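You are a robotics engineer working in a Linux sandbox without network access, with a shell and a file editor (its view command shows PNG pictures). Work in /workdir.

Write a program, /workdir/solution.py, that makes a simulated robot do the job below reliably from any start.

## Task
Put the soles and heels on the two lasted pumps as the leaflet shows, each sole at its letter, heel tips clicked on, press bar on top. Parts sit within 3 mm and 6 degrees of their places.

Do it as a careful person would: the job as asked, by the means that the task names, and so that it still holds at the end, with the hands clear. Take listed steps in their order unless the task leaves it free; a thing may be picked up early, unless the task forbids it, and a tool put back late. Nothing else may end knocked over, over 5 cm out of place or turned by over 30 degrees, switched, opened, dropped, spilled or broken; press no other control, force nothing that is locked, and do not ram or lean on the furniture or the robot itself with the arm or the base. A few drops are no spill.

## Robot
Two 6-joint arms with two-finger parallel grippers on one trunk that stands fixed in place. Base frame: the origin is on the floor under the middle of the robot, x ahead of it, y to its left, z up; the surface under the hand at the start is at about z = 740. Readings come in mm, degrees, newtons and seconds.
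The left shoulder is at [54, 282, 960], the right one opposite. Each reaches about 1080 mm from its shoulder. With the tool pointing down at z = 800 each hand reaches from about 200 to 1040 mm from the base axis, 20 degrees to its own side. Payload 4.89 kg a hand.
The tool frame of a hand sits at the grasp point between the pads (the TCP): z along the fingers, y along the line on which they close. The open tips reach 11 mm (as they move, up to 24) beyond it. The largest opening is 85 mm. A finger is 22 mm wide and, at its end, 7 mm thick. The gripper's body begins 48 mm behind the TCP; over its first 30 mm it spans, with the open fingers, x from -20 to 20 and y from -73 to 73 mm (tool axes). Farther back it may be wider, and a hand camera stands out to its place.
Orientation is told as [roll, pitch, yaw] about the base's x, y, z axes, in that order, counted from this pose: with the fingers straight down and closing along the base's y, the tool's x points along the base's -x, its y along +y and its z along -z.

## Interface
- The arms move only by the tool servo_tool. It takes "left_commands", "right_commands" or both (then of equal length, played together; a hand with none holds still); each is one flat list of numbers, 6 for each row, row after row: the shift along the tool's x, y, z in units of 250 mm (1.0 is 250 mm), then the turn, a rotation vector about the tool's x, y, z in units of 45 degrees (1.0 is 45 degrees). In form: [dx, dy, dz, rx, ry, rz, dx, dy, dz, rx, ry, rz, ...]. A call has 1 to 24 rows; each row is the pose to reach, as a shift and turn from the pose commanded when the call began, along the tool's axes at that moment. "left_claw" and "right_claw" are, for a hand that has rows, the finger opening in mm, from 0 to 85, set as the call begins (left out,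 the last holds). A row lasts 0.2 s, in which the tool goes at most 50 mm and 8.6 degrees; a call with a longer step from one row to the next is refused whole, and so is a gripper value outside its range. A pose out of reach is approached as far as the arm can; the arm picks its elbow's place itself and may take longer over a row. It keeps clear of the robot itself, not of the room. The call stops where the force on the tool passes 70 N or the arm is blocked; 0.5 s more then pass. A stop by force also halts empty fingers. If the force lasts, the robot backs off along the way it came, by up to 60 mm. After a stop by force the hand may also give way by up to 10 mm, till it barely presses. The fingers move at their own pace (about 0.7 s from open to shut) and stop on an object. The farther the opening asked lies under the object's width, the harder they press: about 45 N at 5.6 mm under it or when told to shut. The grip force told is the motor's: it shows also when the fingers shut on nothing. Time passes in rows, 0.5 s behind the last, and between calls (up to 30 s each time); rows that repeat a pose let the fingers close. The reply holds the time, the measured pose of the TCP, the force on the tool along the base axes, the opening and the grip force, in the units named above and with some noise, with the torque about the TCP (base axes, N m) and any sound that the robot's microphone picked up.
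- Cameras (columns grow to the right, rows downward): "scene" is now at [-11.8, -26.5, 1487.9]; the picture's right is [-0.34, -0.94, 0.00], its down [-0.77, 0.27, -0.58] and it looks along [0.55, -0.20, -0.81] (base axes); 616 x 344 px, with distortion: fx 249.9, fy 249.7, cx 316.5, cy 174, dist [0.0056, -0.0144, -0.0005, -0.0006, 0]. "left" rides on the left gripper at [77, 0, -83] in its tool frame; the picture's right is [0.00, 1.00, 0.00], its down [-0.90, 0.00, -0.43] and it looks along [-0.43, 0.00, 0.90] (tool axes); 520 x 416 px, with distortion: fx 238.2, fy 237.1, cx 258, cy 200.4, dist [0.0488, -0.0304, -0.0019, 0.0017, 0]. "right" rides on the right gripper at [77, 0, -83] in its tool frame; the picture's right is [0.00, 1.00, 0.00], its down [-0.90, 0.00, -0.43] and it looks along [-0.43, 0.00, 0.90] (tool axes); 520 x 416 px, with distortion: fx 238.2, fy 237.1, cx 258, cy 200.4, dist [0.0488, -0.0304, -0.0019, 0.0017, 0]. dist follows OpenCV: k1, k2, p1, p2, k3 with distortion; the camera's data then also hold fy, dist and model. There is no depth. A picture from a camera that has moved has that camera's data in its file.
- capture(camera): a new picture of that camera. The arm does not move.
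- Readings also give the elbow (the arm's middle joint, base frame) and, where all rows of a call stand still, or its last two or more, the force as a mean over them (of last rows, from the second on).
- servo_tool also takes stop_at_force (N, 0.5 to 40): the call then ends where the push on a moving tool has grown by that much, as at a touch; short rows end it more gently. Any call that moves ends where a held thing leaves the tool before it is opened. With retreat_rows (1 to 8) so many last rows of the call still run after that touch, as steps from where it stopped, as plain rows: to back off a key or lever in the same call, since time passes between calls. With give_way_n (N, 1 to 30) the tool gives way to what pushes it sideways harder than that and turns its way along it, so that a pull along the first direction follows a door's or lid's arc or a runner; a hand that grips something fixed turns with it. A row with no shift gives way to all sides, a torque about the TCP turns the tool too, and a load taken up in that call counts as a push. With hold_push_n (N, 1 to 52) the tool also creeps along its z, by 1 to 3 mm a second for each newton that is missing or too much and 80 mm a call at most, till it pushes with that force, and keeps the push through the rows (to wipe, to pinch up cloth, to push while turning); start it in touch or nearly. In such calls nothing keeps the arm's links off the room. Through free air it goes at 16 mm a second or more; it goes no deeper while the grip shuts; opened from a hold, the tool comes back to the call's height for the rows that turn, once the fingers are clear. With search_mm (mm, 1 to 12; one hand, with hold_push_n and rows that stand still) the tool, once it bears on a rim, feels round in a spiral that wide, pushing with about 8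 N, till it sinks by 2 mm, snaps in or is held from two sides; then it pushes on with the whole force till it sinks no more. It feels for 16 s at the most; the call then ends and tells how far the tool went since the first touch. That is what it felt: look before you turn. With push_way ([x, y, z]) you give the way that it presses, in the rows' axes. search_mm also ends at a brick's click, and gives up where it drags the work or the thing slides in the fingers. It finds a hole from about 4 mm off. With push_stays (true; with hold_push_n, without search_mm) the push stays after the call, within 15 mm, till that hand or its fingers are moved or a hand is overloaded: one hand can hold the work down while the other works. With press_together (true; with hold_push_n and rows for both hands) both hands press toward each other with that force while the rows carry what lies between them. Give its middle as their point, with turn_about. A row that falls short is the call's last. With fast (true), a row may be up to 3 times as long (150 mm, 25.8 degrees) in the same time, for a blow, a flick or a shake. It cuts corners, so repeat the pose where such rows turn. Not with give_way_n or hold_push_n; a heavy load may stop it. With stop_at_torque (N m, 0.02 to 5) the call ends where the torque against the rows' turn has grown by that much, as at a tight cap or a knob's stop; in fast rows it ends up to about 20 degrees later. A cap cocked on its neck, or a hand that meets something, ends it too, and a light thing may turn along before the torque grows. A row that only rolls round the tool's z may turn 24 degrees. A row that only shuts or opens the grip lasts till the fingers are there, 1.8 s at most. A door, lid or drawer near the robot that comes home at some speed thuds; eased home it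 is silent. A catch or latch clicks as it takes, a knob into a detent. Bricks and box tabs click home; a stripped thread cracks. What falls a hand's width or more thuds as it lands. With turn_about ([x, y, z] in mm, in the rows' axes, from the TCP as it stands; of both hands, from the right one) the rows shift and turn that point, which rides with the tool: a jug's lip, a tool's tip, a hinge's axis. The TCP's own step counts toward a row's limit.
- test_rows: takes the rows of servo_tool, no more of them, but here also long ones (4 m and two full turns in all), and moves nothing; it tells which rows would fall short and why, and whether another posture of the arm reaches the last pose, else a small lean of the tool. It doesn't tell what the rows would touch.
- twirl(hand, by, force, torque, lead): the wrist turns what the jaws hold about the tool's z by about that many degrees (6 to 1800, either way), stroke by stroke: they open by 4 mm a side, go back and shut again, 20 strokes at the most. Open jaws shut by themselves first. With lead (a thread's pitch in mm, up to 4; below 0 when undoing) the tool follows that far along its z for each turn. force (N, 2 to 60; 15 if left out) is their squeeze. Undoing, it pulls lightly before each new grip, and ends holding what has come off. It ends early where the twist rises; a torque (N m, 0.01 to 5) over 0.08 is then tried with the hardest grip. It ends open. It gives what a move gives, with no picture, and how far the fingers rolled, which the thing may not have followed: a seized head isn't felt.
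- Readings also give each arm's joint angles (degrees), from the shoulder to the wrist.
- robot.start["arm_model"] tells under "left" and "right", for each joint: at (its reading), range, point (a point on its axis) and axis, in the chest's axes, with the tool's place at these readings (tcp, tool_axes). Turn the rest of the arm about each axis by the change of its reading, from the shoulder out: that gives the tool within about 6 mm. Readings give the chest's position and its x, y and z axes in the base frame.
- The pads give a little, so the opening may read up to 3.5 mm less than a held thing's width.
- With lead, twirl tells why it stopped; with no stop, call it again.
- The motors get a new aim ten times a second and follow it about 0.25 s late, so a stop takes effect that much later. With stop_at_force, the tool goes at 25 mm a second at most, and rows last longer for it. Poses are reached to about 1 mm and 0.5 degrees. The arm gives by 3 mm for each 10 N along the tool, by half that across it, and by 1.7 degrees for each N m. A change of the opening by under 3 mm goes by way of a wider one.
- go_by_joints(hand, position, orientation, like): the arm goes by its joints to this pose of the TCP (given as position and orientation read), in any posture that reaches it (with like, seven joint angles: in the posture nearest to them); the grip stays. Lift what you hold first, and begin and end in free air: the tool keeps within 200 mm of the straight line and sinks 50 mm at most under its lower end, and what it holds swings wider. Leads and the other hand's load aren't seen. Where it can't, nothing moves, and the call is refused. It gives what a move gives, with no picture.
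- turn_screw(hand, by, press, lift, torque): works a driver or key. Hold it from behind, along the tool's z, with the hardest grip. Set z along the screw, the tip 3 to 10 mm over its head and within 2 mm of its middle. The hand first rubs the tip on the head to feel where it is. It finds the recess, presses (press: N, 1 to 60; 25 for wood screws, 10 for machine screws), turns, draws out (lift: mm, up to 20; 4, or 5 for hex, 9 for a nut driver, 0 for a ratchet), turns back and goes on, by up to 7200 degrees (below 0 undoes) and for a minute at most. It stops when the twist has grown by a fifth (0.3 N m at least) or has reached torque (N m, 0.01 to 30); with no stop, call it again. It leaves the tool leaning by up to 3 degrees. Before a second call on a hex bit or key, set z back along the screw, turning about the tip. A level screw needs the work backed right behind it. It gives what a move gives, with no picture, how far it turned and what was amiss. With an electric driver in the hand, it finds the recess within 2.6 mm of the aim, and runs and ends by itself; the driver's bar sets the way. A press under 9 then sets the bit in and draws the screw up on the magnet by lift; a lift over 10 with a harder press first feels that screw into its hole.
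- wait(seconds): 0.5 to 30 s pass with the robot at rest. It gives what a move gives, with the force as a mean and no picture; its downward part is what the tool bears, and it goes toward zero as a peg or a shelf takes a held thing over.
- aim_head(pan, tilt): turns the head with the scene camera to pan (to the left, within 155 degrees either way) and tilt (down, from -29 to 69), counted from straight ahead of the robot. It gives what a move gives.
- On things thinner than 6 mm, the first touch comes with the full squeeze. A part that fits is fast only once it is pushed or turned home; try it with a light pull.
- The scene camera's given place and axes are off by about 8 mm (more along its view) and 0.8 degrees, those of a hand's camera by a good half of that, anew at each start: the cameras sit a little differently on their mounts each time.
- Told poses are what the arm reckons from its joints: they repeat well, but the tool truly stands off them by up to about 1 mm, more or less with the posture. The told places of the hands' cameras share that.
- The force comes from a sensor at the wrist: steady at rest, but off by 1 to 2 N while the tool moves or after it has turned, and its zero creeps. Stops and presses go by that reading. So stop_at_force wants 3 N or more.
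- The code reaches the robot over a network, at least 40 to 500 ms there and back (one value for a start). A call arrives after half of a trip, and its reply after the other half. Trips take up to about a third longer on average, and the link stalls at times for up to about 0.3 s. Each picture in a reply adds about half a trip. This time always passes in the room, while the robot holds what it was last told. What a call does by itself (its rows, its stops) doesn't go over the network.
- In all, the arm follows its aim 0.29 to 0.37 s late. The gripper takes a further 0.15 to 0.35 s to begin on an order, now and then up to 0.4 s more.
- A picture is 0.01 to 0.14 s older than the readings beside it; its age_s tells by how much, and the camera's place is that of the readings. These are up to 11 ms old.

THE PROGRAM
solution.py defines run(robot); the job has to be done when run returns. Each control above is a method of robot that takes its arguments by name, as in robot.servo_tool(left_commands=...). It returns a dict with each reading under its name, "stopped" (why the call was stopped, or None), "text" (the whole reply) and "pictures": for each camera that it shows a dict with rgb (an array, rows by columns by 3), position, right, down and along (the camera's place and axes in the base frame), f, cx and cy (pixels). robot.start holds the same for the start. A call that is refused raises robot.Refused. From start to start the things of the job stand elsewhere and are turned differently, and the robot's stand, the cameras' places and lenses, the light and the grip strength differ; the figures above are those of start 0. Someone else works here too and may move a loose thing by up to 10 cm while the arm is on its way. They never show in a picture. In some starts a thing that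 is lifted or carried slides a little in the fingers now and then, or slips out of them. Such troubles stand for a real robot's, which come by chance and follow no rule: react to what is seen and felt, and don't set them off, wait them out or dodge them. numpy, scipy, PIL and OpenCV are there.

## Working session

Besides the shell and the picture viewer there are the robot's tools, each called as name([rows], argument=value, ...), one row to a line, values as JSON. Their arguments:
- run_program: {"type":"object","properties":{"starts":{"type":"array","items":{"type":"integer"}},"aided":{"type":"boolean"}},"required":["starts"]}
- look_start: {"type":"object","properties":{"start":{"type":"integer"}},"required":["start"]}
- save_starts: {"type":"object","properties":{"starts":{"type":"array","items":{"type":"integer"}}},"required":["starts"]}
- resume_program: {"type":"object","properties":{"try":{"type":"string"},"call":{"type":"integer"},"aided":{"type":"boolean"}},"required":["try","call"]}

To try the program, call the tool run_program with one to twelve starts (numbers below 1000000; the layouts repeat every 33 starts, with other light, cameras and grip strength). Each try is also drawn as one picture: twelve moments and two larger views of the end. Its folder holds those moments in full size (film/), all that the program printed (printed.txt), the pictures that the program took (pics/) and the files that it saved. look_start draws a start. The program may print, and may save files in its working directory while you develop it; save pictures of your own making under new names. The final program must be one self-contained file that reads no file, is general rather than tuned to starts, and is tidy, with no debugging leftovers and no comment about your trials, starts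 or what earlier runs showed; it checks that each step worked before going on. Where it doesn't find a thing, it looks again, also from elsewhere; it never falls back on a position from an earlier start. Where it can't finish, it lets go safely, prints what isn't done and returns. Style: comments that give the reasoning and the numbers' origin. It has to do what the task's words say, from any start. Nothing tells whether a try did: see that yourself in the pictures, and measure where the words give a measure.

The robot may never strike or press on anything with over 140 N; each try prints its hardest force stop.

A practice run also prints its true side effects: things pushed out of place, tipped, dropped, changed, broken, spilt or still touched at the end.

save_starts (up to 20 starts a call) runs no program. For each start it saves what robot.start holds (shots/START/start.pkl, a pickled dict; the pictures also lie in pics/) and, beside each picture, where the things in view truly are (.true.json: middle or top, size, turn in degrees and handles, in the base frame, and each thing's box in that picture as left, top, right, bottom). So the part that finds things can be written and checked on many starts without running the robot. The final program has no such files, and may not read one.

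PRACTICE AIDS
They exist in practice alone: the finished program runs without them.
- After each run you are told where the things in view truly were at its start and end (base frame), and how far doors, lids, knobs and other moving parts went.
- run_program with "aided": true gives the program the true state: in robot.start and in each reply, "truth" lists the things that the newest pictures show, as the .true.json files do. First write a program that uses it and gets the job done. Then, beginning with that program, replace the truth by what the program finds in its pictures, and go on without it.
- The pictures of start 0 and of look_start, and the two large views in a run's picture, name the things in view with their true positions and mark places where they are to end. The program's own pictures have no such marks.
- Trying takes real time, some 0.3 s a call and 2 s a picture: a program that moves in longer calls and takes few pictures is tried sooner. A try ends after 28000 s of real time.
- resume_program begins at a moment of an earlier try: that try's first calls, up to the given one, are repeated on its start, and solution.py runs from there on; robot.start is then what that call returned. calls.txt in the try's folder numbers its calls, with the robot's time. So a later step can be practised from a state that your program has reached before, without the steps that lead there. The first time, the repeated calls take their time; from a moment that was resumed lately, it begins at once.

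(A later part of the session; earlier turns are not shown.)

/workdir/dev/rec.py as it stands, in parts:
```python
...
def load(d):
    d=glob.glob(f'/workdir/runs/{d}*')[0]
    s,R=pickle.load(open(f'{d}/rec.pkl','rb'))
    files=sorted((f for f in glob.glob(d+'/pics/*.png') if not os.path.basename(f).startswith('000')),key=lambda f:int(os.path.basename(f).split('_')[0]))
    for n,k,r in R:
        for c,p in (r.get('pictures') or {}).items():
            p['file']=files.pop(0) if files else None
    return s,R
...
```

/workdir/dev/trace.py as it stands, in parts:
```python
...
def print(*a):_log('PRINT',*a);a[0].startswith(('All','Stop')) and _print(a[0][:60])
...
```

run_program(starts=[210,212,230,209,214,221,199,202,204,207,211,217])

```text
start 210: the program ran to its end; ended at 1254 s after 624 calls; force stops 0; side effects: none; picture: runs/025_start210/film.png
truly, at the start (base frame, mm): steel shank middle [630.0, 116.0, 758.0], turned 44.0 degrees; cork filler middle [746.0, 55.0, 755.0], turned -92.0 degrees; left outsole middle [693.0, -20.0, 774.0], turned -92.0 degrees; grip pad middle [824.0, 53.0, 756.0], turned -92.0 degrees; heel block middle [388.0, -52.0, 748.0], turned 30.0 degrees; heel trim middle [657.0, 136.0, 756.0], turned -92.0 degrees; heel lift middle [331.0, 114.0, 746.0], turned -7.0 degrees; steel shank middle [741.0, -666.0, 747.0], turned -127.0 degrees; cork filler middle [693.0, -509.0, 755.0], turned -90.0 degrees; right outsole middle [628.0, -366.0, 756.0], turned -87.0 degrees; grip pad middle [771.0, -509.0, 756.0], turned -90.0 degrees; heel block middle [587.0, -511.0, 754.0], turned 9.0 degrees; heel trim middle [601.0, -587.0, 756.0], turned -90.0 degrees; heel lift middle [938.0, -556.0, 746.0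], turned -121.0 degrees; press bar middle [408.0, -291.0, 758.0], turned 86.0 degrees; heel tip middle [824.0, 131.0, 758.0], turned -92.0 degrees
truly, at the end (base frame, mm): left outsole middle [682.0, -157.0, 855.0], turned -90.0 degrees; grip pad middle [749.0, -158.0, 876.0], turned -90.0 degrees; heel block middle [587.0, -164.0, 846.0], turned -89.0 degrees; heel trim middle [586.0, -165.0, 856.0], turned -90.0 degrees; heel lift middle [587.0, -164.0, 864.0], turned -90.0 degrees; right outsole middle [682.0, -282.0, 855.0], turned -90.0 degrees; grip pad middle [751.0, -282.0, 876.0], turned -90.0 degrees; heel block middle [587.0, -276.0, 846.0], turned -90.0 degrees; heel trim middle [587.0, -276.0, 856.0], turned -90.0 degrees; heel lift middle [586.0, -276.0, 864.0], turned -90.0 degrees; press bar middle [751.0, -220.0, 897.0], turned -90.0 degrees; heel tip middle [587.0, -164.0, 874.0], turned -91.0 degrees; heel tip middle [587.0, -276.0, 874.0], turned -91.0 degrees; black polish tin middle [513.0, 385.0, 751.0], turned -90.0 degrees
All parts are on.

start 212: the program ran to its end; ended at 1205 s after 684 calls; force stops 0; side effects: none; picture: runs/025_start212/film.png
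truly, at the start (base frame, mm): steel shank middle [436.0, 178.0, 750.0], turned -96.0 degrees; cork filler middle [660.0, 134.0, 755.0], turned -94.0 degrees; left outsole middle [493.0, 32.0, 751.0], turned 69.0 degrees; grip pad middle [738.0, 128.0, 756.0], turned -94.0 degrees; heel block middle [472.0, 233.0, 754.0], turned -72.0 degrees; heel trim middle [573.0, 218.0, 756.0], turned -94.0 degrees; heel lift middle [895.0, 148.0, 746.0], turned -95.0 degrees; steel shank middle [541.0, -511.0, 758.0], turned 77.0 degrees; cork filler middle [744.0, -445.0, 755.0], turned -90.0 degrees; right outsole middle [693.0, -368.0, 774.0], turned -90.0 degrees; grip pad middle [822.0, -446.0, 756.0], turned -90.0 degrees; heel block middle [670.0, -618.0, 748.0], turned 0.0 degrees; heel trim middle [651.0, -523.0, 756.0], turned -90.0 degrees; heel lift middle [462.0, -362.0, 746.0], turned -119.0 degrees; press bar middle [398.0, -210.0, 758.0], turned -144.0 degrees; heel tip middle [741.0, 206.0, 758.0], turned -94.0 degrees
truly, at the end (base frame, mm): left outsole middle [682.0, -107.0, 855.0], turned -90.0 degrees; grip pad middle [751.0, -107.0, 876.0], turned -90.0 degrees; heel block middle [586.0, -114.0, 846.0], turned -90.0 degrees; heel trim middle [587.0, -114.0, 856.0], turned -90.0 degrees; heel lift middle [586.0, -114.0, 864.0], turned -90.0 degrees; right outsole middle [682.0, -233.0, 855.0], turned -90.0 degrees; grip pad middle [751.0, -232.0, 876.0], turned -89.0 degrees; heel block middle [586.0, -226.0, 846.0], turned -90.0 degrees; heel trim middle [587.0, -226.0, 856.0], turned -90.0 degrees; heel lift middle [587.0, -226.0, 864.0], turned -90.0 degrees; press bar middle [751.0, -170.0, 897.0], turned -90.0 degrees; heel tip middle [587.0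, -114.0, 874.0], turned -90.0 degrees; heel tip middle [587.0, -226.0, 874.0], turned -90.0 degrees; black polish tin middle [513.0, 435.0, 751.0], turned -90.0 degrees
All parts are on.

start 230: the program ran to its end; ended at 1193 s after 642 calls; force stops 0; side effects: none; picture: runs/025_start230/film.png
truly, at the start (base frame, mm): steel shank middle [763.0, -74.0, 747.0], turned -90.0 degrees; cork filler middle [686.0, 69.0, 755.0], turned -89.0 degrees; left outsole middle [565.0, -117.0, 757.0], turned -31.0 degrees; grip pad middle [764.0, 71.0, 756.0], turned -89.0 degrees; heel block middle [402.0, 46.0, 748.0], turned 133.0 degrees; heel trim middle [592.0, 145.0, 756.0], turned -89.0 degrees; heel lift middle [908.0, 213.0, 746.0], turned 66.0 degrees; steel shank middle [720.0, -582.0, 758.0], turned -9.0 degrees; cork filler middle [717.0, -536.0, 751.0], turned 103.0 degrees; right outsole middle [664.0, -422.0, 774.0], turned -90.0 degrees; grip pad middle [794.0, -498.0, 756.0], turned -90.0 degrees; heel block middle [498.0, -412.0, 753.0], turned -179.0 degrees; heel trim middle [624.0, -578.0, 756.0], turned -90.0 degrees; heel lift middle [876.0, -637.0, 746.0], turned 166.0 degrees; press bar middle [377.0, -278.0, 758.0], turned -77.0 degrees; heel tip middle [760.0, 148.0, 758.0], turned -89.0 degrees
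truly, at the end (base frame, mm): left outsole middle [682.0, -157.0, 855.0], turned -90.0 degrees; grip pad middle [750.0, -156.0, 876.0], turned -89.0 degrees; heel block middle [587.0, -163.0, 846.0], turned -89.0 degrees; heel trim middle [587.0, -164.0, 856.0], turned -90.0 degrees; heel lift middle [587.0, -164.0, 864.0], turned -90.0 degrees; right outsole middle [682.0, -282.0, 855.0], turned -90.0 degrees; grip pad middle [750.0, -282.0, 876.0], turned -90.0 degrees; heel block middle [586.0, -276.0, 846.0], turned -90.0 degrees; heel trim middle [587.0, -276.0, 856.0], turned -90.0 degrees; heel lift middle [587.0, -276.0, 864.0], turned -90.0 degrees; press bar middle [751.0, -219.0, 897.0], turned 90.0 degrees; heel tip middle [587.0, -164.0, 874.0], turned -89.0 degrees; heel tip middle [587.0, -276.0, 874.0], turned -90.0 degrees; black polish tin middle [513.0, 385.0, 751.0], turned -90.0 degrees
All parts are on.

start 209: the program ran to its end; ended at 1507 s after 717 calls; force stops 0; side effects: none; picture: runs/025_start209/film.png
truly, at the start (base frame, mm): steel shank middle [698.0, 133.0, 758.0], turned -3.0 degrees; cork filler middle [693.0, 67.0, 755.0], turned -85.0 degrees; left outsole middle [642.0, -8.0, 774.0], turned -90.0 degrees; grip pad middle [771.0, 69.0, 756.0], turned -90.0 degrees; heel block middle [325.0, 88.0, 748.0], turned -85.0 degrees; heel trim middle [601.0, 147.0, 756.0], turned -90.0 degrees; heel lift middle [945.0, 74.0, 746.0], turned 60.0 degrees; steel shank middle [389.0, -416.0, 752.0], turned 10.0 degrees; cork filler middle [666.0, -533.0, 755.0], turned -93.0 degrees; right outsole middle [619.0, -453.0, 774.0], turned -93.0 degrees; grip pad middle [744.0, -537.0, 756.0], turned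 -93.0 degrees; heel block middle [443.0, -592.0, 753.0], turned 25.0 degrees; heel trim middle [569.0, -606.0, 756.0], turned -93.0 degrees; heel lift middle [881.0, -472.0, 746.0], turned 65.0 degrees; press bar middle [480.0, -227.0, 758.0], turned -95.0 degrees; heel tip middle [769.0, 147.0, 758.0], turned -90.0 degrees
truly, at the end (base frame, mm): left outsole middle [682.0, -157.0, 855.0], turned -90.0 degrees; grip pad middle [750.0, -158.0, 876.0], turned -91.0 degrees; heel block middle [586.0, -164.0, 846.0], turned -90.0 degrees; heel trim middle [587.0, -164.0, 856.0], turned -90.0 degrees; heel lift middle [587.0, -164.0, 864.0], turned -90.0 degrees; right outsole middle [682.0, -284.0, 855.0], turned -90.0 degrees; grip pad middle [751.0, -282.0, 876.0], turned -91.0 degrees; heel block middle [587.0, -276.0, 846.0], turned -90.0 degrees; heel trim middle [587.0, -276.0, 856.0], turned -91.0 degrees; heel lift middle [587.0, -276.0, 864.0], turned -90.0 degrees; press bar middle [750.0, -221.0, 897.0], turned -90.0 degrees; heel tip middle [587.0, -164.0, 874.0], turned -91.0 degrees; heel tip middle [587.0, -276.0, 874.0], turned -90.0 degrees; black polish tin middle [513.0, 385.0, 751.0], turned -90.0 degrees
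All parts are on.

start 214: the program ran to its end; ended at 1217 s after 668 calls; force stops 0; side effects: none; picture: runs/025_start214/film.png
truly, at the start (base frame, mm): steel shank middle [699.0, 26.0, 758.0], turned -105.0 degrees; cork filler middle [744.0, -26.0, 755.0], turned -103.0 degrees; left outsole middle [741.0, -168.0, 755.0], turned -71.0 degrees; grip pad middle [820.0, -44.0, 756.0], turned -103.0 degrees; heel block middle [460.0, 74.0, 748.0], turned -126.0 degrees; heel trim middle [672.0, 71.0, 756.0], turned -103.0 degrees; heel lift middle [434.0, -64.0, 746.0], turned -14.0 degrees; steel shank middle [514.0, -624.0, 753.0], turned -118.0 degrees; cork filler middle [760.0, -625.0, 755.0], turned -98.0 degrees; right outsole middle [720.0, -541.0, 774.0], turned -98.0 degrees; grip pad middle [838.0, -635.0, 756.0], turned -98.0 degrees; heel block middle [354.0, -725.0, 748.0], turned 163.0 degrees; heel trim middle [658.0, -689.0, 756.0], turned -98.0 degrees; heel lift middle [760.0, -731.0, 752.0], turned 176.0 degrees; press bar middle [413.0, -328.0, 758.0], turned 74.0 degrees; heel tip middle [836.0, 33.0, 758.0], turned -103.0 degrees
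truly, at the end (base frame, mm): left outsole middle [682.0, -257.0, 855.0], turned -90.0 degrees; grip pad middle [751.0, -258.0, 876.0], turned -90.0 degrees; heel block middle [587.0, -263.0, 846.0], turned -90.0 degrees; heel trim middle [587.0, -264.0, 856.0], turned -89.0 degrees; heel lift middle [587.0, -263.0, 864.0], turned -89.0 degrees; right outsole middle [682.0, -383.0, 855.0], turned -90.0 degrees; grip pad middle [750.0, -383.0, 876.0], turned -91.0 degrees; heel block middle [586.0, -376.0, 846.0], turned -90.0 degrees; heel trim middle [586.0, -376.0, 856.0], turned -90.0 degrees; heel lift middle [587.0, -376.0, 864.0], turned -91.0 degrees; press bar middle [751.0, -320.0, 897.0], turned 90.0 degrees; heel tip middle [587.0, -264.0, 874.0], turned -90.0 degrees; heel tip middle [586.0, -376.0, 874.0], turned -90.0 degrees
All parts are on.

start 221: the program ran to its end; ended at 1985 s after 950 calls; force stops 0; side effects: none; picture: runs/025_start221/film.png
truly, at the start (base frame, mm): steel shank middle [459.0, 222.0, 752.0], turned -171.0 degrees; cork filler middle [693.0, 119.0, 755.0], turned -90.0 degrees; left outsole middle [610.0, 86.0, 773.0], turned -52.0 degrees; grip pad middle [771.0, 119.0, 756.0], turned -90.0 degrees; heel block middle [375.0, 40.0, 748.0], turned -108.0 degrees; heel trim middle [601.0, 197.0, 756.0], turned -90.0 degrees; heel lift middle [601.0, 284.0, 746.0], turned 27.0 degrees; steel shank middle [749.0, -311.0, 752.0], turned -87.0 degrees; cork filler middle [684.0, -448.0, 755.0], turned -89.0 degrees; right outsole middle [420.0, -358.0, 753.0], turned 89.0 degrees; grip pad middle [762.0, -447.0, 756.0], turned -89.0 degrees; heel block middle [517.0, -577.0, 753.0], turned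 134.0 degrees; heel trim middle [592.0, -527.0, 756.0], turned -89.0 degrees; heel lift middle [624.0, -608.0, 746.0], turned 52.0 degrees; press bar middle [354.0, -145.0, 758.0], turned 45.0 degrees; heel tip middle [769.0, 197.0, 758.0], turned -90.0 degrees
truly, at the end (base frame, mm): left outsole middle [682.0, -107.0, 855.0], turned -90.0 degrees; grip pad middle [751.0, -108.0, 876.0], turned -91.0 degrees; heel block middle [587.0, -114.0, 846.0], turned -90.0 degrees; heel trim middle [586.0, -114.0, 856.0], turned -90.0 degrees; heel lift middle [586.0, -114.0, 864.0], turned -90.0 degrees; right outsole middle [682.0, -233.0, 855.0], turned -90.0 degrees; grip pad middle [758.0, -232.0, 878.0], turned -92.0 degrees; heel block middle [586.0, -226.0, 846.0], turned -91.0 degrees; heel trim middle [587.0, -226.0, 856.0], turned -90.0 degrees; heel lift middle [586.0, -226.0, 864.0], turned -90.0 degrees; press bar middle [750.0, -170.0, 898.0], turned 90.0 degrees; heel tip middle [587.0, -114.0, 874.0], turned -90.0 degrees; heel tip middle [587.0, -226.0, 874.0], turned -90.0 degrees; black polish tin middle [513.0, 435.0, 751.0], turned -90.0 degrees
All parts are on.

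start 199: the program ran to its end; ended at 1222 s after 604 calls; force stops 0; side effects: none; picture: runs/025_start199/film.png
truly, at the start (base frame, mm): steel shank middle [511.0, 149.0, 758.0], turned 178.0 degrees; cork filler middle [688.0, 64.0, 755.0], turned -90.0 degrees; left outsole middle [638.0, -13.0, 774.0], turned -90.0 degrees; grip pad middle [766.0, 65.0, 756.0], turned -90.0 degrees; heel block middle [337.0, 21.0, 748.0], turned -96.0 degrees; heel trim middle [595.0, 141.0, 756.0], turned -90.0 degrees; heel lift middle [560.0, 227.0, 746.0], turned -180.0 degrees; steel shank middle [462.0, -511.0, 752.0], turned 169.0 degrees; cork filler middle [694.0, -545.0, 755.0], turned -92.0 degrees; right outsole middle [661.0, -405.0, 752.0], turned -83.0 degrees; grip pad middle [772.0, -548.0, 756.0], turned -92.0 degrees; heel block middle [525.0, -645.0, 754.0], turned 74.0 degrees; heel trim middle [599.0, -620.0, 756.0], turned -92.0 degrees; heel lift middle [875.0, -593.0, 746.0], turned 164.0 degrees; press bar middle [404.0, -105.0, 758.0], turned 90.0 degrees; heel tip middle [763.0, 143.0, 758.0], turned -90.0 degrees
truly, at the end (base frame, mm): left outsole middle [682.0, -157.0, 855.0], turned -90.0 degrees; grip pad middle [751.0, -157.0, 876.0], turned -90.0 degrees; heel block middle [586.0, -164.0, 846.0], turned -90.0 degrees; heel trim middle [587.0, -164.0, 856.0], turned -90.0 degrees; heel lift middle [586.0, -164.0, 864.0], turned -90.0 degrees; right outsole middle [682.0, -282.0, 855.0], turned -90.0 degrees; grip pad middle [750.0, -283.0, 876.0], turned -90.0 degrees; heel block middle [586.0, -276.0, 846.0], turned -90.0 degrees; heel trim middle [586.0, -276.0, 856.0], turned -90.0 degrees; heel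 lift middle [587.0, -277.0, 864.0], turned -90.0 degrees; press bar middle [751.0, -220.0, 897.0], turned -90.0 degrees; heel tip middle [587.0, -164.0, 874.0], turned -89.0 degrees; heel tip middle [587.0, -276.0, 874.0], turned -91.0 degrees; black polish tin middle [513.0, 385.0, 751.0], turned -90.0 degrees
All parts are on.

start 202: the program ran to its end; ended at 1152 s after 660 calls; force stops 0; side effects: none; picture: runs/025_start202/film.png
truly, at the start (base frame, mm): steel shank middle [384.0, -190.0, 752.0], turned 170.0 degrees; cork filler middle [695.0, 90.0, 755.0], turned -91.0 degrees; left outsole middle [643.0, 13.0, 774.0], turned -91.0 degrees; grip pad middle [773.0, 89.0, 756.0], turned -91.0 degrees; heel block middle [383.0, -17.0, 748.0], turned 42.0 degrees; heel trim middle [604.0, 169.0, 756.0], turned -91.0 degrees; heel lift middle [914.0, 129.0, 746.0], turned 2.0 degrees; steel shank middle [457.0, -512.0, 752.0], turned 1.0 degrees; cork filler middle [708.0, -510.0, 755.0], turned -92.0 degrees; right outsole middle [660.0, -431.0, 774.0], turned -92.0 degrees; grip pad middle [786.0, -513.0, 756.0], turned -92.0 degrees; heel block middle [533.0, -612.0, 754.0], turned 134.0 degrees; heel trim middle [613.0, -585.0, 756.0], turned -92.0 degrees; heel lift middle [706.0, -624.0, 752.0], turned 79.0 degrees; press bar middle [477.0, -224.0, 758.0], turned -93.0 degrees; heel tip middle [772.0, 167.0, 758.0], turned -91.0 degrees
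truly, at the end (base frame, mm): left outsole middle [682.0, -157.0, 855.0], turned -90.0 degrees; grip pad middle [750.0, -158.0, 876.0], turned -90.0 degrees; heel block middle [586.0, -164.0, 846.0], turned -90.0 degrees; heel trim middle [587.0, -164.0, 856.0], turned -90.0 degrees; heel lift middle [587.0, -164.0, 864.0], turned -90.0 degrees; right outsole middle [682.0, -283.0, 855.0], turned -90.0 degrees; grip pad middle [750.0, -282.0, 876.0], turned -90.0 degrees; heel block middle [587.0, -276.0, 846.0], turned -90.0 degrees; heel trim middle [587.0, -276.0, 856.0], turned -90.0 degrees; heel lift middle [586.0, -276.0, 864.0], turned -91.0 degrees; press bar middle [751.0, -219.0, 897.0], turned 90.0 degrees; heel tip middle [587.0, -164.0, 874.0], turned -90.0 degrees; heel tip middle [587.0, -276.0, 874.0], turned -90.0 degrees; black polish tin middle [513.0, 385.0, 751.0], turned -90.0 degrees
All parts are on.

start 204: the program ran to its end; ended at 1455 s after 744 calls; force stops 0; side effects: none; picture: runs/025_start204/film.png
truly, at the start (base frame, mm): steel shank middle [692.0, 169.0, 753.0], turned -124.0 degrees; cork filler middle [683.0, 12.0, 755.0], turned -90.0 degrees; left outsole middle [632.0, -65.0, 774.0], turned -90.0 degrees; grip pad middle [761.0, 13.0, 756.0], turned -90.0 degrees; heel block middle [473.0, 134.0, 753.0], turned 14.0 degrees; heel trim middle [590.0, 90.0, 756.0], turned -90.0 degrees; heel lift middle [560.0, 171.0, 746.0], turned -174.0 degrees; steel shank middle [497.0, -406.0, 754.0], turned 1.0 degrees; cork filler middle [693.0, -559.0, 755.0], turned -90.0 degrees; right outsole middle [642.0, -482.0, 774.0], turned -90.0 degrees; grip pad middle [771.0, -559.0, 756.0],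 turned -90.0 degrees; heel block middle [402.0, -429.0, 748.0], turned 33.0 degrees; heel trim middle [601.0, -637.0, 756.0], turned -90.0 degrees; heel lift middle [608.0, -702.0, 746.0], turned 87.0 degrees; press bar middle [410.0, -222.0, 758.0], turned 84.0 degrees; heel tip middle [758.0, 91.0, 758.0], turned -90.0 degrees
truly, at the end (base frame, mm): left outsole middle [681.0, -207.0, 855.0], turned -90.0 degrees; grip pad middle [750.0, -208.0, 876.0], turned -90.0 degrees; heel block middle [586.0, -214.0, 846.0], turned -90.0 degrees; heel trim middle [587.0, -214.0, 856.0], turned -90.0 degrees; heel lift middle [587.0, -214.0, 864.0], turned -90.0 degrees; right outsole middle [682.0, -333.0, 855.0], turned -90.0 degrees; grip pad middle [751.0, -333.0, 876.0], turned -90.0 degrees; heel block middle [587.0, -325.0, 846.0], turned -90.0 degrees; heel trim middle [587.0, -326.0, 856.0], turned -90.0 degrees; heel lift middle [587.0, -327.0, 864.0], turned -90.0 degrees; press bar middle [751.0, -271.0, 897.0], turned -90.0 degrees; heel tip middle [587.0, -214.0, 874.0], turned -90.0 degrees; heel tip middle [587.0, -326.0, 876.0], turned -90.0 degrees
All parts are on.

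start 207: the program ran to its end; ended at 1360 s after 700 calls; force stops 0; side effects: none; picture: runs/025_start207/film.png
truly, at the start (base frame, mm): steel shank middle [458.0, 166.0, 753.0], turned -160.0 degrees; cork filler middle [692.0, 66.0, 755.0], turned -89.0 degrees; left outsole middle [587.0, 43.0, 763.0], turned -10.0 degrees; grip pad middle [770.0, 67.0, 756.0], turned -89.0 degrees; heel block middle [408.0, -198.0, 748.0], turned 130.0 degrees; heel trim middle [599.0, 142.0, 756.0], turned -89.0 degrees; heel lift middle [816.0, 247.0, 746.0], turned 97.0 degrees; steel shank middle [531.0, -658.0, 752.0], turned -101.0 degrees; cork filler middle [693.0, -509.0, 755.0], turned -90.0 degrees; right outsole middle [583.0, -428.0, 773.0], turned -81.0 degrees; grip pad middle [771.0, -509.0, 756.0], turned -90.0 degrees; heel block middle [409.0, -564.0, 748.0], turned -170.0 degrees; heel trim middle [601.0, -587.0, 756.0], turned -90.0 degrees; heel lift middle [521.0, -559.0, 752.0], turned -43.0 degrees; press bar middle [481.0, -220.0, 758.0], turned -90.0 degrees; heel tip middle [767.0, 145.0, 758.0], turned -89.0 degrees
truly, at the end (base frame, mm): left outsole middle [682.0, -156.0, 855.0], turned -90.0 degrees; grip pad middle [751.0, -156.0, 876.0], turned -90.0 degrees; heel block middle [587.0, -163.0, 846.0], turned -90.0 degrees; heel trim middle [587.0, -163.0, 856.0], turned -90.0 degrees; heel lift middle [587.0, -164.0, 864.0], turned -90.0 degrees; right outsole middle [682.0, -283.0, 855.0], turned -90.0 degrees; grip pad middle [751.0, -282.0, 876.0], turned -90.0 degrees; heel block middle [586.0, -276.0, 846.0], turned -90.0 degrees; heel trim middle [587.0, -275.0, 856.0], turned -90.0 degrees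; heel lift middle [587.0, -276.0, 864.0], turned -89.0 degrees; press bar middle [750.0, -220.0, 897.0], turned -90.0 degrees; heel tip middle [587.0, -164.0, 874.0], turned -89.0 degrees; heel tip middle [587.0, -276.0, 874.0], turned -90.0 degrees; black polish tin middle [513.0, 385.0, 751.0], turned -90.0 degrees
All parts are on.

start 211: the program ran to its end; ended at 1072 s after 616 calls; force stops 0; side effects: none; picture: runs/025_start211/film.png
truly, at the start (base frame, mm): steel shank middle [723.0, 116.0, 758.0], turned -90.0 degrees; cork filler middle [746.0, 84.0, 755.0], turned -100.0 degrees; left outsole middle [683.0, 17.0, 774.0], turned -100.0 degrees; grip pad middle [823.0, 71.0, 756.0], turned -100.0 degrees; heel block middle [350.0, -40.0, 748.0], turned -23.0 degrees; heel trim middle [668.0, 176.0, 756.0], turned -100.0 degrees; heel lift middle [452.0, 101.0, 746.0], turned 152.0 degrees; steel shank middle [586.0, -525.0, 758.0], turned -29.0 degrees; cork filler middle [693.0, -509.0, 755.0], turned -90.0 degrees; right outsole middle [645.0, -358.0, 755.0], turned -97.0 degrees; grip pad middle [771.0, -509.0, 756.0], turned -90.0 degrees; heel block middle [405.0, -606.0, 748.0], turned -10.0 degrees; heel trim middle [601.0, -587.0, 756.0], turned -90.0 degrees; heel lift middle [493.0, -556.0, 752.0], turned 72.0 degrees; press bar middle [439.0, -235.0, 758.0], turned -89.0 degrees; heel tip middle [833.0, 148.0, 758.0], turned -100.0 degrees
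truly, at the end (base frame, mm): left outsole middle [682.0, -158.0, 855.0], turned -90.0 degrees; grip pad middle [750.0, -159.0, 876.0], turned -90.0 degrees; heel block middle [587.0, -164.0, 846.0], turned -90.0 degrees; heel trim middle [587.0, -164.0, 856.0], turned -90.0 degrees; heel lift middle [587.0, -164.0, 864.0], turned -90.0 degrees; right outsole middle [681.0, -283.0, 855.0], turned -90.0 degrees; grip pad middle [750.0, -282.0, 876.0], turned -90.0 degrees; heel block middle [586.0, -276.0, 846.0], turned -90.0 degrees; heel trim middle [586.0, -277.0, 856.0], turned -90.0 degrees; heel lift middle [586.0, -276.0, 864.0], turned -90.0 degrees; press bar middle [751.0, -220.0, 897.0], turned 90.0 degrees; heel tip middle [587.0, -164.0, 874.0], turned -90.0 degrees; heel tip middle [587.0, -276.0, 874.0], turned -90.0 degrees; black polish tin middle [513.0, 385.0, 751.0], turned -90.0 degrees
All parts are on.

start 217: the program ran to its end; ended at 1360 s after 634 calls; force stops 0; side effects: none; picture: runs/025_start217/film.png
truly, at the start (base frame, mm): steel shank middle [677.0, 147.0, 770.0], turned -9.0 degrees; cork filler middle [764.0, 62.0, 755.0], turned -100.0 degrees; left outsole middle [701.0, -5.0, 774.0], turned -100.0 degrees; grip pad middle [841.0, 48.0, 756.0], turned -100.0 degrees; heel block middle [771.0, 136.0, 754.0], turned -80.0 degrees; heel trim middle [687.0, 155.0, 756.0], turned -100.0 degrees; heel lift middle [412.0, 55.0, 746.0], turned 15.0 degrees; steel shank middle [530.0, -598.0, 758.0], turned 10.0 degrees; cork filler middle [684.0, -496.0, 755.0], turned -91.0 degrees; right outsole middle [634.0, -418.0, 774.0], turned -91.0 degrees; grip pad middle [762.0, -497.0, 756.0],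 turned -91.0 degrees; heel block middle [389.0, -338.0, 748.0], turned -149.0 degrees; heel trim middle [590.0, -573.0, 756.0], turned -91.0 degrees; heel lift middle [673.0, -670.0, 746.0], turned 100.0 degrees; press bar middle [376.0, -184.0, 758.0], turned -38.0 degrees; heel tip middle [853.0, 126.0, 758.0], turned -100.0 degrees
truly, at the end (base frame, mm): left outsole middle [682.0, -156.0, 855.0], turned -90.0 degrees; grip pad middle [749.0, -157.0, 876.0], turned -90.0 degrees; heel block middle [586.0, -164.0, 846.0], turned -90.0 degrees; heel trim middle [587.0, -276.0, 856.0], turned -91.0 degrees; heel lift middle [587.0, -163.0, 864.0], turned -90.0 degrees; right outsole middle [682.0, -283.0, 855.0], turned -90.0 degrees; grip pad middle [751.0, -283.0, 876.0], turned -90.0 degrees; heel block middle [586.0, -276.0, 846.0], turned -90.0 degrees; heel trim middle [587.0, -164.0, 856.0], turned -90.0 degrees; heel lift middle [586.0, -276.0, 864.0], turned -90.0 degrees; press bar middle [750.0, -219.0, 897.0], turned 90.0 degrees; heel tip middle [587.0, -164.0, 874.0], turned -89.0 degrees; heel tip middle [587.0, -276.0, 874.0], turned -90.0 degrees; black polish tin middle [513.0, 385.0, 751.0], turned -90.0 degrees
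All parts are on.
```

```bash
cd /workdir; awk '/STEP grip pad on pump R/,/STEP heel block on pump L/' runs/025_start221/log.txt | cut -c1-230
```

```text
642 STEP grip pad on pump R 305
647  close r grip pad 0.92(762 -447 755)h1 t2 
647  pick r c2.4 tip(0.0 0.0 0.6) z(0.00 0.00 -1.00) x(-0.0 -1.0 0.0) w46/62 drop 2.0 out(0 0 8)
648    play r 1 claw 62  off(0.1 0.0 0.1) F(-0.4 -1.4 1.6) w 62.3 
651    play r 10  stop_at_f=6  off(-0.2 0.8 -0.5) F(0.1 -0.3 -0.1) w 62.3 
652    play r 5  stop_at_f=6  off(0.1 -0.5 0.4) F(0.0 0.0 0.1) w 62.3 
653    play r 1 claw 36  off(0.0 0.0 0.0) F(0.2 0.2 0.1) w 46.1 
657   sight 0.92/7 (-0.1 0.6 0.9)(0.5 -0.1 -0.0)  
658    play r 3  STOP stopped in row 3 (right hand): the held thing left the tool; off(-0.2 0.3 0.3) F(0.1 -0.1 0.1) w 36.4 part(-0.2 0.4 12.3)(0.4 -0.1 -0.0)
659    play r 1 claw 54  off(0.0 0.0 0.0) F(-0.1 0.0 -0.2) w 54.4 part(-0.2 0.4 12.3)(0.4 -0.1 -0.0)
665  inspect (7.2 0.2 0.6)(-1.4 0.3 -1.5) 0.94 
666    play r 1 claw 0  off(0.0 0.0 -0.1) F(0.6 0.1 1.0) w 0.0 
668    play r 7  stop_at_f=6  off(-0.4 0.2 0.2) F(0.4 -0.1 0.2) w 0.0 
669    play r 7  stop_at_f=5 STOP stopped in row 7 (right hand): the force on the tool changed off(0.9 0.3 5.4) F(-0.5 0.2 0.7) w 0.0 
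670    play r 4  hold_push=5  off(-0.1 0.0 0.0) F(1.6 -0.3 5.5) w 0.0 
671    play touch 3.43
673    play r 7  stop_at_f=6  off(0.3 0.5 0.1) F(-0.3 0.1 0.3) w 0.0 
674    play r 7  stop_at_f=5 STOP stopped in row 7 (right hand): the force on the tool changed off(-0.4 -0.4 2.4) F(0.0 -0.1 0.7) w 0.0 
675    play r 4  hold_push=5  off(0.0 0.0 0.0) F(-1.0 -0.4 5.9) w 0.0 
676    play touch 0.40
676  gauge -3.03 
676 STEP heel block on pump L 307
```

```bash
cd /workdir && awk '/STEP heel tip on pump L/,/STEP press/' runs/025_start204/log.txt | cut -c1-250
```

```text
659 STEP heel tip on pump L 152
663  close r heel tip 0.94(759 90 756)h0 t1 
663  pick r c0.0 tip(8.0 0.0 1.5) z(0.00 0.00 -1.00) x(-1.0 0.0 0.0) w42/58 drop 0.0 out(0 0 8)
664    play r 1 claw 58  off(-0.1 0.1 -0.2) F(-2.5 -0.4 -1.8) w 58.8 
667    play r 10  stop_at_f=6  off(-0.6 -0.1 0.2) F(0.1 -0.6 0.4) w 58.8 
668    play r 6  stop_at_f=6  off(0.3 0.1 -0.2) F(-0.4 -0.3 0.3) w 58.8 
669    play r 1 claw 32  off(0.0 0.0 0.0) F(-0.3 0.2 0.6) w 42.0 
673   sight 0.88/7 (-0.1 -0.0 0.9)(-0.7 -1.4 0.2)  
675   sight 0.90/7 (-0.0 -0.1 -0.1)(0.2 0.2 0.1)  
677    play r 10  stop_at_f=6 STOP stopped in row 10 (right hand): the force on the tool change off(-0.0 0.3 1.8) F(0.0 -1.1 -1.7) w 42.0 part(-0.0 0.1 -0.2)(-0.4 0.1 -0.3) heard=snap
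678    play r 1 claw 50  off(0.1 -0.3 1.1) F(0.2 -0.2 -0.6) w 50.4 part(0.2 0.1 0.9)(0.1 -0.1 -0.4)
684  inspect (-0.4 0.1 -0.4)(-0.0 -0.1 -0.4) 0.9 
684 STEP heel tip on pump R 154
688  close r heel tip 0.92(768 -638 757)h-0 t1 
688  pick r c3.3 tip(-0.3 -4.3 3.4) z(-0.00 -0.17 -0.98) x(-0.0 -1.0 0.2) w47/63 drop 0.0 out(0 0 8)
689    play r 1 claw 63  off(0.0 0.0 0.0) F(-0.5 -0.3 -1.3) w 63.3 
692    play r 10  stop_at_f=6  off(-0.4 -0.3 0.2) F(0.2 -0.3 0.5) w 63.3 
693    play r 6  stop_at_f=6  off(0.6 -0.2 -0.6) F(-0.5 0.0 -0.6) w 63.3 
694    play r 1 claw 37  off(0.0 0.0 -0.1) F(-0.3 -0.2 -0.4) w 46.5 
698   sight 0.74/7 (-0.4 0.4 3.0)(1.6 -1.4 0.2) SLID 
700   sight 0.80/7 (0.1 -0.0 -0.0)(0.2 -0.1 -0.1)  
702   sight 0.69/7 (-0.1 -0.1 -0.1)(-0.1 0.2 0.1)  
704    play r 10  stop_at_f=6 STOP stopped in row 10 (right hand): the force on the tool change off(-0.6 -0.0 3.1) F(-2.1 0.5 -1.3) w 46.5 part(-0.6 -0.1 1.1)(-0.1 -0.1 -0.2) heard=snap
705    play r 1 claw 55  off(0.6 -0.1 0.7) F(-0.1 0.2 -0.5) w 54.3 part(-0.0 -0.2 1.8)(-0.1 -0.1 0.3) heard=pop
711  inspect (0.1 -0.2 0.7)(0.1 -0.0 0.4) 0.87 
711 STEP press bar 156
```

```bash
cd /workdir && grep -o "heard=[a-z, ]*" runs/02[0-5]_*/log.txt | cut -d: -f2 | sort | uniq -c; grep -n "pop" runs/0*/log.txt | cut -c1-200; echo; grep -h "gauge" runs/02[0-5]_*/log.txt | awk '{print $3}' | sort -n | awk '{a[NR]=$1} END{for(i=1;i<=8;i++)printf "%s ",a[i]; printf "... "; for(i=NR-45;i<=NR;i++)printf "%s ",a[i]; print NR}'
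```

```text
      6 heard=pop
     93 heard=snap
     11 heard=thud
runs/014_start36/log.txt:208:417    play l 1 claw 50  off(0.3 0.1 1.1) F(-1.2 -0.4 -0.5) w 50.1 part(2.0 0.2 -18.1)(-0.5 -0.6 -0.2) heard=pop
runs/014_start36/log.txt:226:447    play r 1 claw 55  off(0.1 -0.2 -4.2) F(-0.1 0.1 -0.5) w 54.9 part(0.2 0.9 -25.1)(0.0 0.9 -0.0) heard=pop
runs/022_start142/log.txt:412:780    play r 1 claw 55  off(0.0 0.1 0.0) F(0.6 -0.4 -0.5) w 55.3 part(-0.3 0.1 0.5)(-0.2 -0.1 0.2) heard=pop
runs/025_start202/log.txt:338:622    play r 1 claw 55  off(0.1 0.1 0.0) F(-0.3 -0.6 -0.3) w 54.5 part(-0.1 -0.6 1.2)(-0.4 -0.2 0.4) heard=pop
runs/025_start204/log.txt:311:705    play r 1 claw 55  off(0.6 -0.1 0.7) F(-0.1 0.2 -0.5) w 54.3 part(-0.0 -0.2 1.8)(-0.1 -0.1 0.3) heard=pop
runs/025_start209/log.txt:340:646    play l 1 claw 50  off(-0.1 -0.2 1.0) F(0.8 0.4 -0.3) w 50.3 part(-0.1 0.0 1.0)(0.0 0.1 -0.4) heard=pop
runs/025_start214/log.txt:324:606    play r 1 claw 50  off(0.8 -0.3 -0.1) F(-0.4 -0.1 -0.2) w 50.6 part(0.3 -0.4 0.8)(-0.2 0.0 -0.3) heard=pop
runs/025_start214/log.txt:336:631    play r 1 claw 55  off(-0.3 -0.6 -0.2) F(0.1 0.3 -0.3) w 54.4 part(-0.4 -0.3 0.6)(-0.1 0.0 0.1) heard=pop

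-3.03 -1.60 -1.53 -1.51 -1.50 -1.42 -1.41 -1.41 ... 1.36 1.37 1.37 1.38 1.38 1.40 1.40 1.42 1.42 1.43 1.43 1.45 1.47 1.51 1.53 1.53 1.57 1.57 1.57 1.62 1.62 1.64 1.67 1.67 1.71 1.73 1.76 1.77 1.78 1.78 1.82 1.83 1.85 1.93 1.96 2.00 2.01 2.01 2.03 2.11 2.22 2.22 2.23 2.42 2.42 2.55 384
```

```bash
cd /workdir && cat dev/sum.py; python3 dev/sum.py 025 | cut -c1-220 | head -120
```

```text
"""sum.py runprefix : only the noteworthy log lines"""
import sys,glob,re
for d in sorted(glob.glob(f'/workdir/runs/{sys.argv[1]}*')):
    L=open(d+'/log.txt').read().split('\n');out=[];step='';last=None
    for i,l in enumerate(L):
        w=l.split()
        if len(w)<2:continue
        if w[1]=='STEP':step=' '.join(w[2:-1]).replace(' on pump','').split(' ',1)[1];continue
        if w[1] in('PRINT','SQUARE_UP','PRESS','LAY_DOWN','RAKE') or 'SLID' in l or ('hold_push' in l and 'hold_push=5' not in l) or not w[0].isdigit():
            t=re.sub(r'\s+',' ',l)
            if w[1]=='PRINT':t=w[0]+' '+t.split(': ',1)[-1][:60]
            if 'hold_push' in l:t=w[0]+(' SEARCH' if 'search' in l else ' PUSH')
            if 'SLID' in l:t=w[0]+' SLID'
            key=(step,t.split(' ',1)[-1])
            if key==last:out[-1]+='+'
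            else:out.append((f'[{step}] ' if not last or last[0]!=step else '')+t)
            last=key
    print(d.split('/')[-1],'last:',step,'|','; '.join(out)[-1500:])
025_start199 last: bar | [block L] 366 PRESS; 371 PUSH; [bar] 601 601 PRINT All parts are on.
025_start202 last: bar | [pad L] 298 SQUARE_UP; [pad R] 368 SLID; [block L] 421 PRESS; 426 PUSH; [lift R] 569 PRESS; 574 PUSH; [bar] 657 657 PRINT All parts are on.
025_start204 last: bar | [filler R] 183 the right hand did not get there: stopped in row 10 (right h; [pad R] 341 the right hand did not get there: stopped in row 11 (right h; 410 the grip pad is not where it was seen; [
025_start207 last: bar | [shank L] 66 SLID; [shank R] 105 LAY_DOWN; [filler R] 224 SQUARE_UP; [outsole R] 319 the right outsole slipped out; [trim L] 500 the heel trim is not where it was seen; [bar] 697 697 PRINT All pa
025_start209 last: bar | [filler R] 184 the fingers did not close on the cork filler as they should; [pad L] 293 SLID; 317 SQUARE_UP; [block L] 417 the heel block seems to have been moved; 431 the heel block is not where
025_start210 last: bar | [shank R] 104 LAY_DOWN; [bar] 620 620 PRINT All parts are on.
025_start211 last: bar | [outsole R] 264 SQUARE_UP; [pad R] 331 SLID; [tip R] 568 SLID; [bar] 597 SLID; 613 613 PRINT All parts are on.
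025_start212 last: bar | [shank L] 65 LAY_DOWN+; [pad R] 374 SQUARE_UP; [bar] 681 681 PRINT All parts are on.
025_start214 last: bar | [filler L] 169 SQUARE_UP; [outsole L] 273 LAY_DOWN; [bar] 665 665 PRINT All parts are on.
025_start217 last: bar | [shank L] 67 SLID; [outsole L] 237 PRESS; 242 PUSH; [outsole R] 272 PRESS; 277 PUSH; [trim R] 455 the heel trim is not where it was seen; [tip R] 596 PRESS; 601 PUSH; [bar] 631 631 PRINT All part
025_start221 last: bar | [shank R] 104 LAY_DOWN; 128 the steel shank is not where it was seen; 165 LAY_DOWN; 188 the right hand did not get there: it fell short; 227 LAY_DOWN; 250 the steel shank is not where it was seen
025_start230 last: bar | [shank L] 71 LAY_DOWN; [shank R] 131 LAY_DOWN; [bar] 638 638 PRINT All parts are on.
```

```bash
cd /workdir && cat > dev/heard.py <<'EOF'
import sys,glob,pickle
for d in sorted(sum((glob.glob(f'/workdir/runs/{p}*') for p in sys.argv[1:]),[])):
    try:s,R=pickle.load(open(d+'/rec.pkl','rb'))
    except Exception as e:print(d,'none');continue
    print(d.split('/')[-1],[(i+1,r['heard']) for i,(n,k,r) in enumerate(R) if r.get('heard')])
EOF
python3 dev/heard.py 019 020 021 022 023 025; python3 - <<'EOF'
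import pickle
s,R=pickle.load(open('/workdir/runs/025_start204/rec.pkl','rb'))
for i in (702,703,704,705):print(i+1,R[i][2]['text'][:900].replace('\n',' | '),'\n')
EOF
cat runs/025_start204/printed.txt | tail -5; ls runs/025_start204
```

```text
019_start99 [(583, 'snap'), (610, 'snap')]
020_start100 []
020_start103 [(664, 'snap'), (690, 'snap')]
020_start104 []
020_start105 [(715, 'snap'), (746, 'snap')]
020_start107 [(711, 'snap'), (737, 'snap')]
020_start108 []
020_start109 []
020_start110 []
020_start112 []
020_start114 [(519, 'snap'), (544, 'snap')]
020_start115 []
020_start116 []
021_start117 [(745, 'snap'), (778, 'snap')]
021_start118 [(675, 'snap'), (702, 'snap')]
021_start121 [(596, 'snap'), (622, 'snap')]
021_start122 []
021_start123 [(673, 'snap'), (699, 'snap')]
021_start124 [(660, 'snap'), (686, 'snap')]
021_start125 [(628, 'snap'), (654, 'snap')]
/workdir/runs/021_start126 none
/workdir/runs/021_start127 none
021_start128 []
021_start129 [(682, 'snap'), (709, 'snap')]
021_start130 [(809, 'snap'), (835, 'snap')]
022_start133 [(645, 'snap'), (670, 'snap')]
022_start137 []
022_start141 [(612, 'snap'), (637, 'snap')]
022_start142 [(329, 'thud'), (536, 'thud'), (754, 'snap'), (779, 'snap'), (780, 'pop')]
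022_start143 [(481, 'thud'), (655, 'snap'), (680, 'snap')]
022_start145 [(536, 'snap'), (561, 'snap')]
022_start146 [(621, 'snap'), (648, 'snap')]
022_start148 []
022_start149 [(591, 'snap'), (623, 'snap')]
022_start155 [(766, 'snap'), (791, 'snap')]
022_start159 [(551, 'snap'), (578, 'snap')]
022_start160 [(616, 'snap'), (641, 'snap')]
023_start167 [(585, 'snap'), (610, 'snap')]
023_start168 [(529, 'snap'), (556, 'snap')]
023_start170 [(542, 'snap'), (567, 'snap')]
023_start172 [(597, 'snap'), (622, 'snap')]
023_start173 [(595, 'snap'), (620, 'snap')]
023_start177 [(568, 'snap'), (593, 'snap')]
023_start181 [(219, 'thud'), (550, 'snap'), (575, 'snap')]
023_start182 [(565, 'snap'), (590, 'snap')]
023_start185 [(381, 'thud'), (710, 'snap'), (735, 'snap')]
023_start186 [(655, 'snap'), (688, 'snap')]
023_start194 [(605, 'snap'), (632, 'snap')]
023_start197 [(618, 'snap'), (643, 'snap')]
025_start199 [(539, 'snap'), (564, 'snap')]
025_start202 [(595, 'snap'), (621, 'snap'), (622, 'pop')]
025_start204 [(677, 'snap'), (704, 'snap'), (705, 'pop')]
025_start207 [(636, 'snap'), (662, 'snap')]
025_start209 [(645, 'snap'), (646, 'pop'), (657, 'snap'), (678, 'snap')]
025_start210 [(558, 'snap'), (584, 'snap')]
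025_start211 [(547, 'snap'), (574, 'snap')]
025_start212 [(620, 'snap'), (646, 'snap')]
025_start214 [(605, 'snap'), (606, 'pop'), (630, 'snap'), (631, 'pop')]
025_start217 [(561, 'snap'), (589, 'snap')]
025_start221 [(887, 'snap'), (912, 'snap')]
025_start230 [(78, 'thud'), (576, 'snap'), (601, 'snap')]
703 t: 1376.0 | left_position: [380.0, 600.4, 1121.3] | left_orientation: [0.2, -0.2, 0.0] | left_wrist_force: [-4.0, -3.8, 0.4] | left_ft_torque: [0.47, -0.48, 0.03] | left_grip_width: 53.7 | left_grasp_force: 0.1 | left_joint angles: [-50.8, -20.8, 0.0, 110.0, 89.5, 90.0, -50.8] | left_elbow: [-29.9, 299.1, 1357.1] | right_position: [588.2, -326.4, 901.5] | right_orientation: [1.4, 11.8, 89.7] | right_wrist_force: [-0.5, 0.2, -0.6] | right_ft_torque: [-0.05, -0.08, 0.02] | right_grip_width: 46.5 | right_grasp_force: 36.2 | right_joint angles: [1.0, 16.0, 0.0, 109.4, 123.7, 101.8, -88.4] | right_elbow: [177.0, -411.0, 1368.0] | right joints allow a turn about the tool's z of: [260.0, -80.0] | chest position: [-0.0, -0.1, 960.0] | chest axes: [[1.0, 0.0, 0.0], [0.0, 1.0, 0.0], [0.0, 0.0, 1.0]] | head pan, tilt: [-16.0, 50.6] 

704 t: 1378.8 | left_position: [380.0, 600.5, 1121.3] | left_orientation: [0.2, -0.2, 0.0] | left_wrist_force: [-4.3, -4.3, 0.4] | left_ft_torque: [0.55, -0.52, 0.04] | left_grip_width: 53.7 | left_grasp_force: 0.0 | left_joint angles: [-50.8, -20.8, 0.0, 110.0, 89.5, 90.0, -50.8] | left_elbow: [-29.9, 299.1, 1357.1] | right_position: [587.1, -327.0, 892.9] | right_orientation: [1.3, 11.8, 89.7] | right_wrist_force: [-2.1, 0.5, -1.3] | right_ft_torque: [0.02, -0.09, -0.03] | right_grip_width: 46.5 | right_grasp_force: 35.8 | right_joint angles: [0.9, 16.6, 0.0, 110.2, 125.1, 101.8, -88.5] | right_elbow: [181.0, -411.1, 1366.8] | right joints allow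 a turn about the tool's z of: [260.0, -80.0] | chest position: [-0.0, -0.1, 960.0] | chest axes: [[1.0, 0.0, 0.0], [0.0, 1.0, 0.0], [0.0, 0.0, 1.0]] | head pan, tilt: [-16.0, 50.6] | heard: snap | stopped in row 10 (right hand): the force on the tool changed by as much as was asked; the comm 

705 t: 1380.4 | left_position: [380.0, 600.4, 1121.3] | left_orientation: [0.2, -0.2, 0.0] | left_wrist_force: [-3.7, -4.0, 0.2] | left_mean force: [-3.8, -4.37, 0.48] | left_ft_torque: [0.51, -0.45, 0.05] | left_grip_width: 53.7 | left_grasp_force: 0.1 | left_joint angles: [-50.8, -20.8, 0.0, 110.0, 89.5, 90.0, -50.8] | left_elbow: [-29.9, 299.1, 1357.1] | right_position: [587.7, -327.1, 893.6] | right_orientation: [1.3, 11.8, 90.2] | right_wrist_force: [-0.1, 0.2, -0.5] | right_mean force: [-0.84, 0.26, -0.74] | right_ft_torque: [-0.04, -0.02, 0.0] | right_grip_width: 54.3 | right_grasp_force: 0.1 | right_joint angles: [0.9, 16.6, 0.0, 110.2, 125.2, 101.8, -89.0] | right_elbow: [181.0, -411.1, 1366.8] | right joints allow a turn about the tool's z of: [260.0, -80.0] | chest position: [-0.0, -0.1, 960.0] | chest axes: [[1.0, 0.0, 0.0], [0.0, 1.0, 0.0], [0.0, 0.0, 1.0]] | head pan, tilt: [-16.0, 50.6] | heard: pop 

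706 t: 1382.2 | left_position: [379.9, 600.4, 1121.3] | left_orientation: [0.2, -0.2, 0.0] | left_wrist_force: [-4.8, -4.4, -0.1] | left_ft_torque: [0.55, -0.6, 0.05] | left_grip_width: 53.7 | left_grasp_force: 0.1 | left_joint angles: [-50.8, -20.8, 0.0, 110.0, 89.5, 90.0, -50.8] | left_elbow: [-29.9, 299.1, 1357.1] | right_position: [587.1, -327.3, 938.7] | right_orientation: [1.3, 11.8, 90.2] | right_wrist_force: [-0.6, -0.2, 0.0] | right_ft_torque: [0.05, -0.05, -0.03] | right_grip_width: 54.3 | right_grasp_force: 0.1 | right_joint angles: [0.9, 13.0, 0.0, 107.0, 118.5, 101.8, -89.0] | right_elbow: [155.0, -411.9, 1374.0] | right joints allow a turn about the tool's z of: [260.0, -80.0] | chest position: [-0.1, -0.1, 960.0] | chest axes: [[1.0, 0.0, 0.0001], [0.0, 1.0, 0.0], [-0.0001, 0.0, 1.0]] | head pan, tilt: [-16.0, 50.6] 

All parts are on.
calls.txt
film
film.png
log.txt
pics
printed.txt
rec.pkl
solution.py
```

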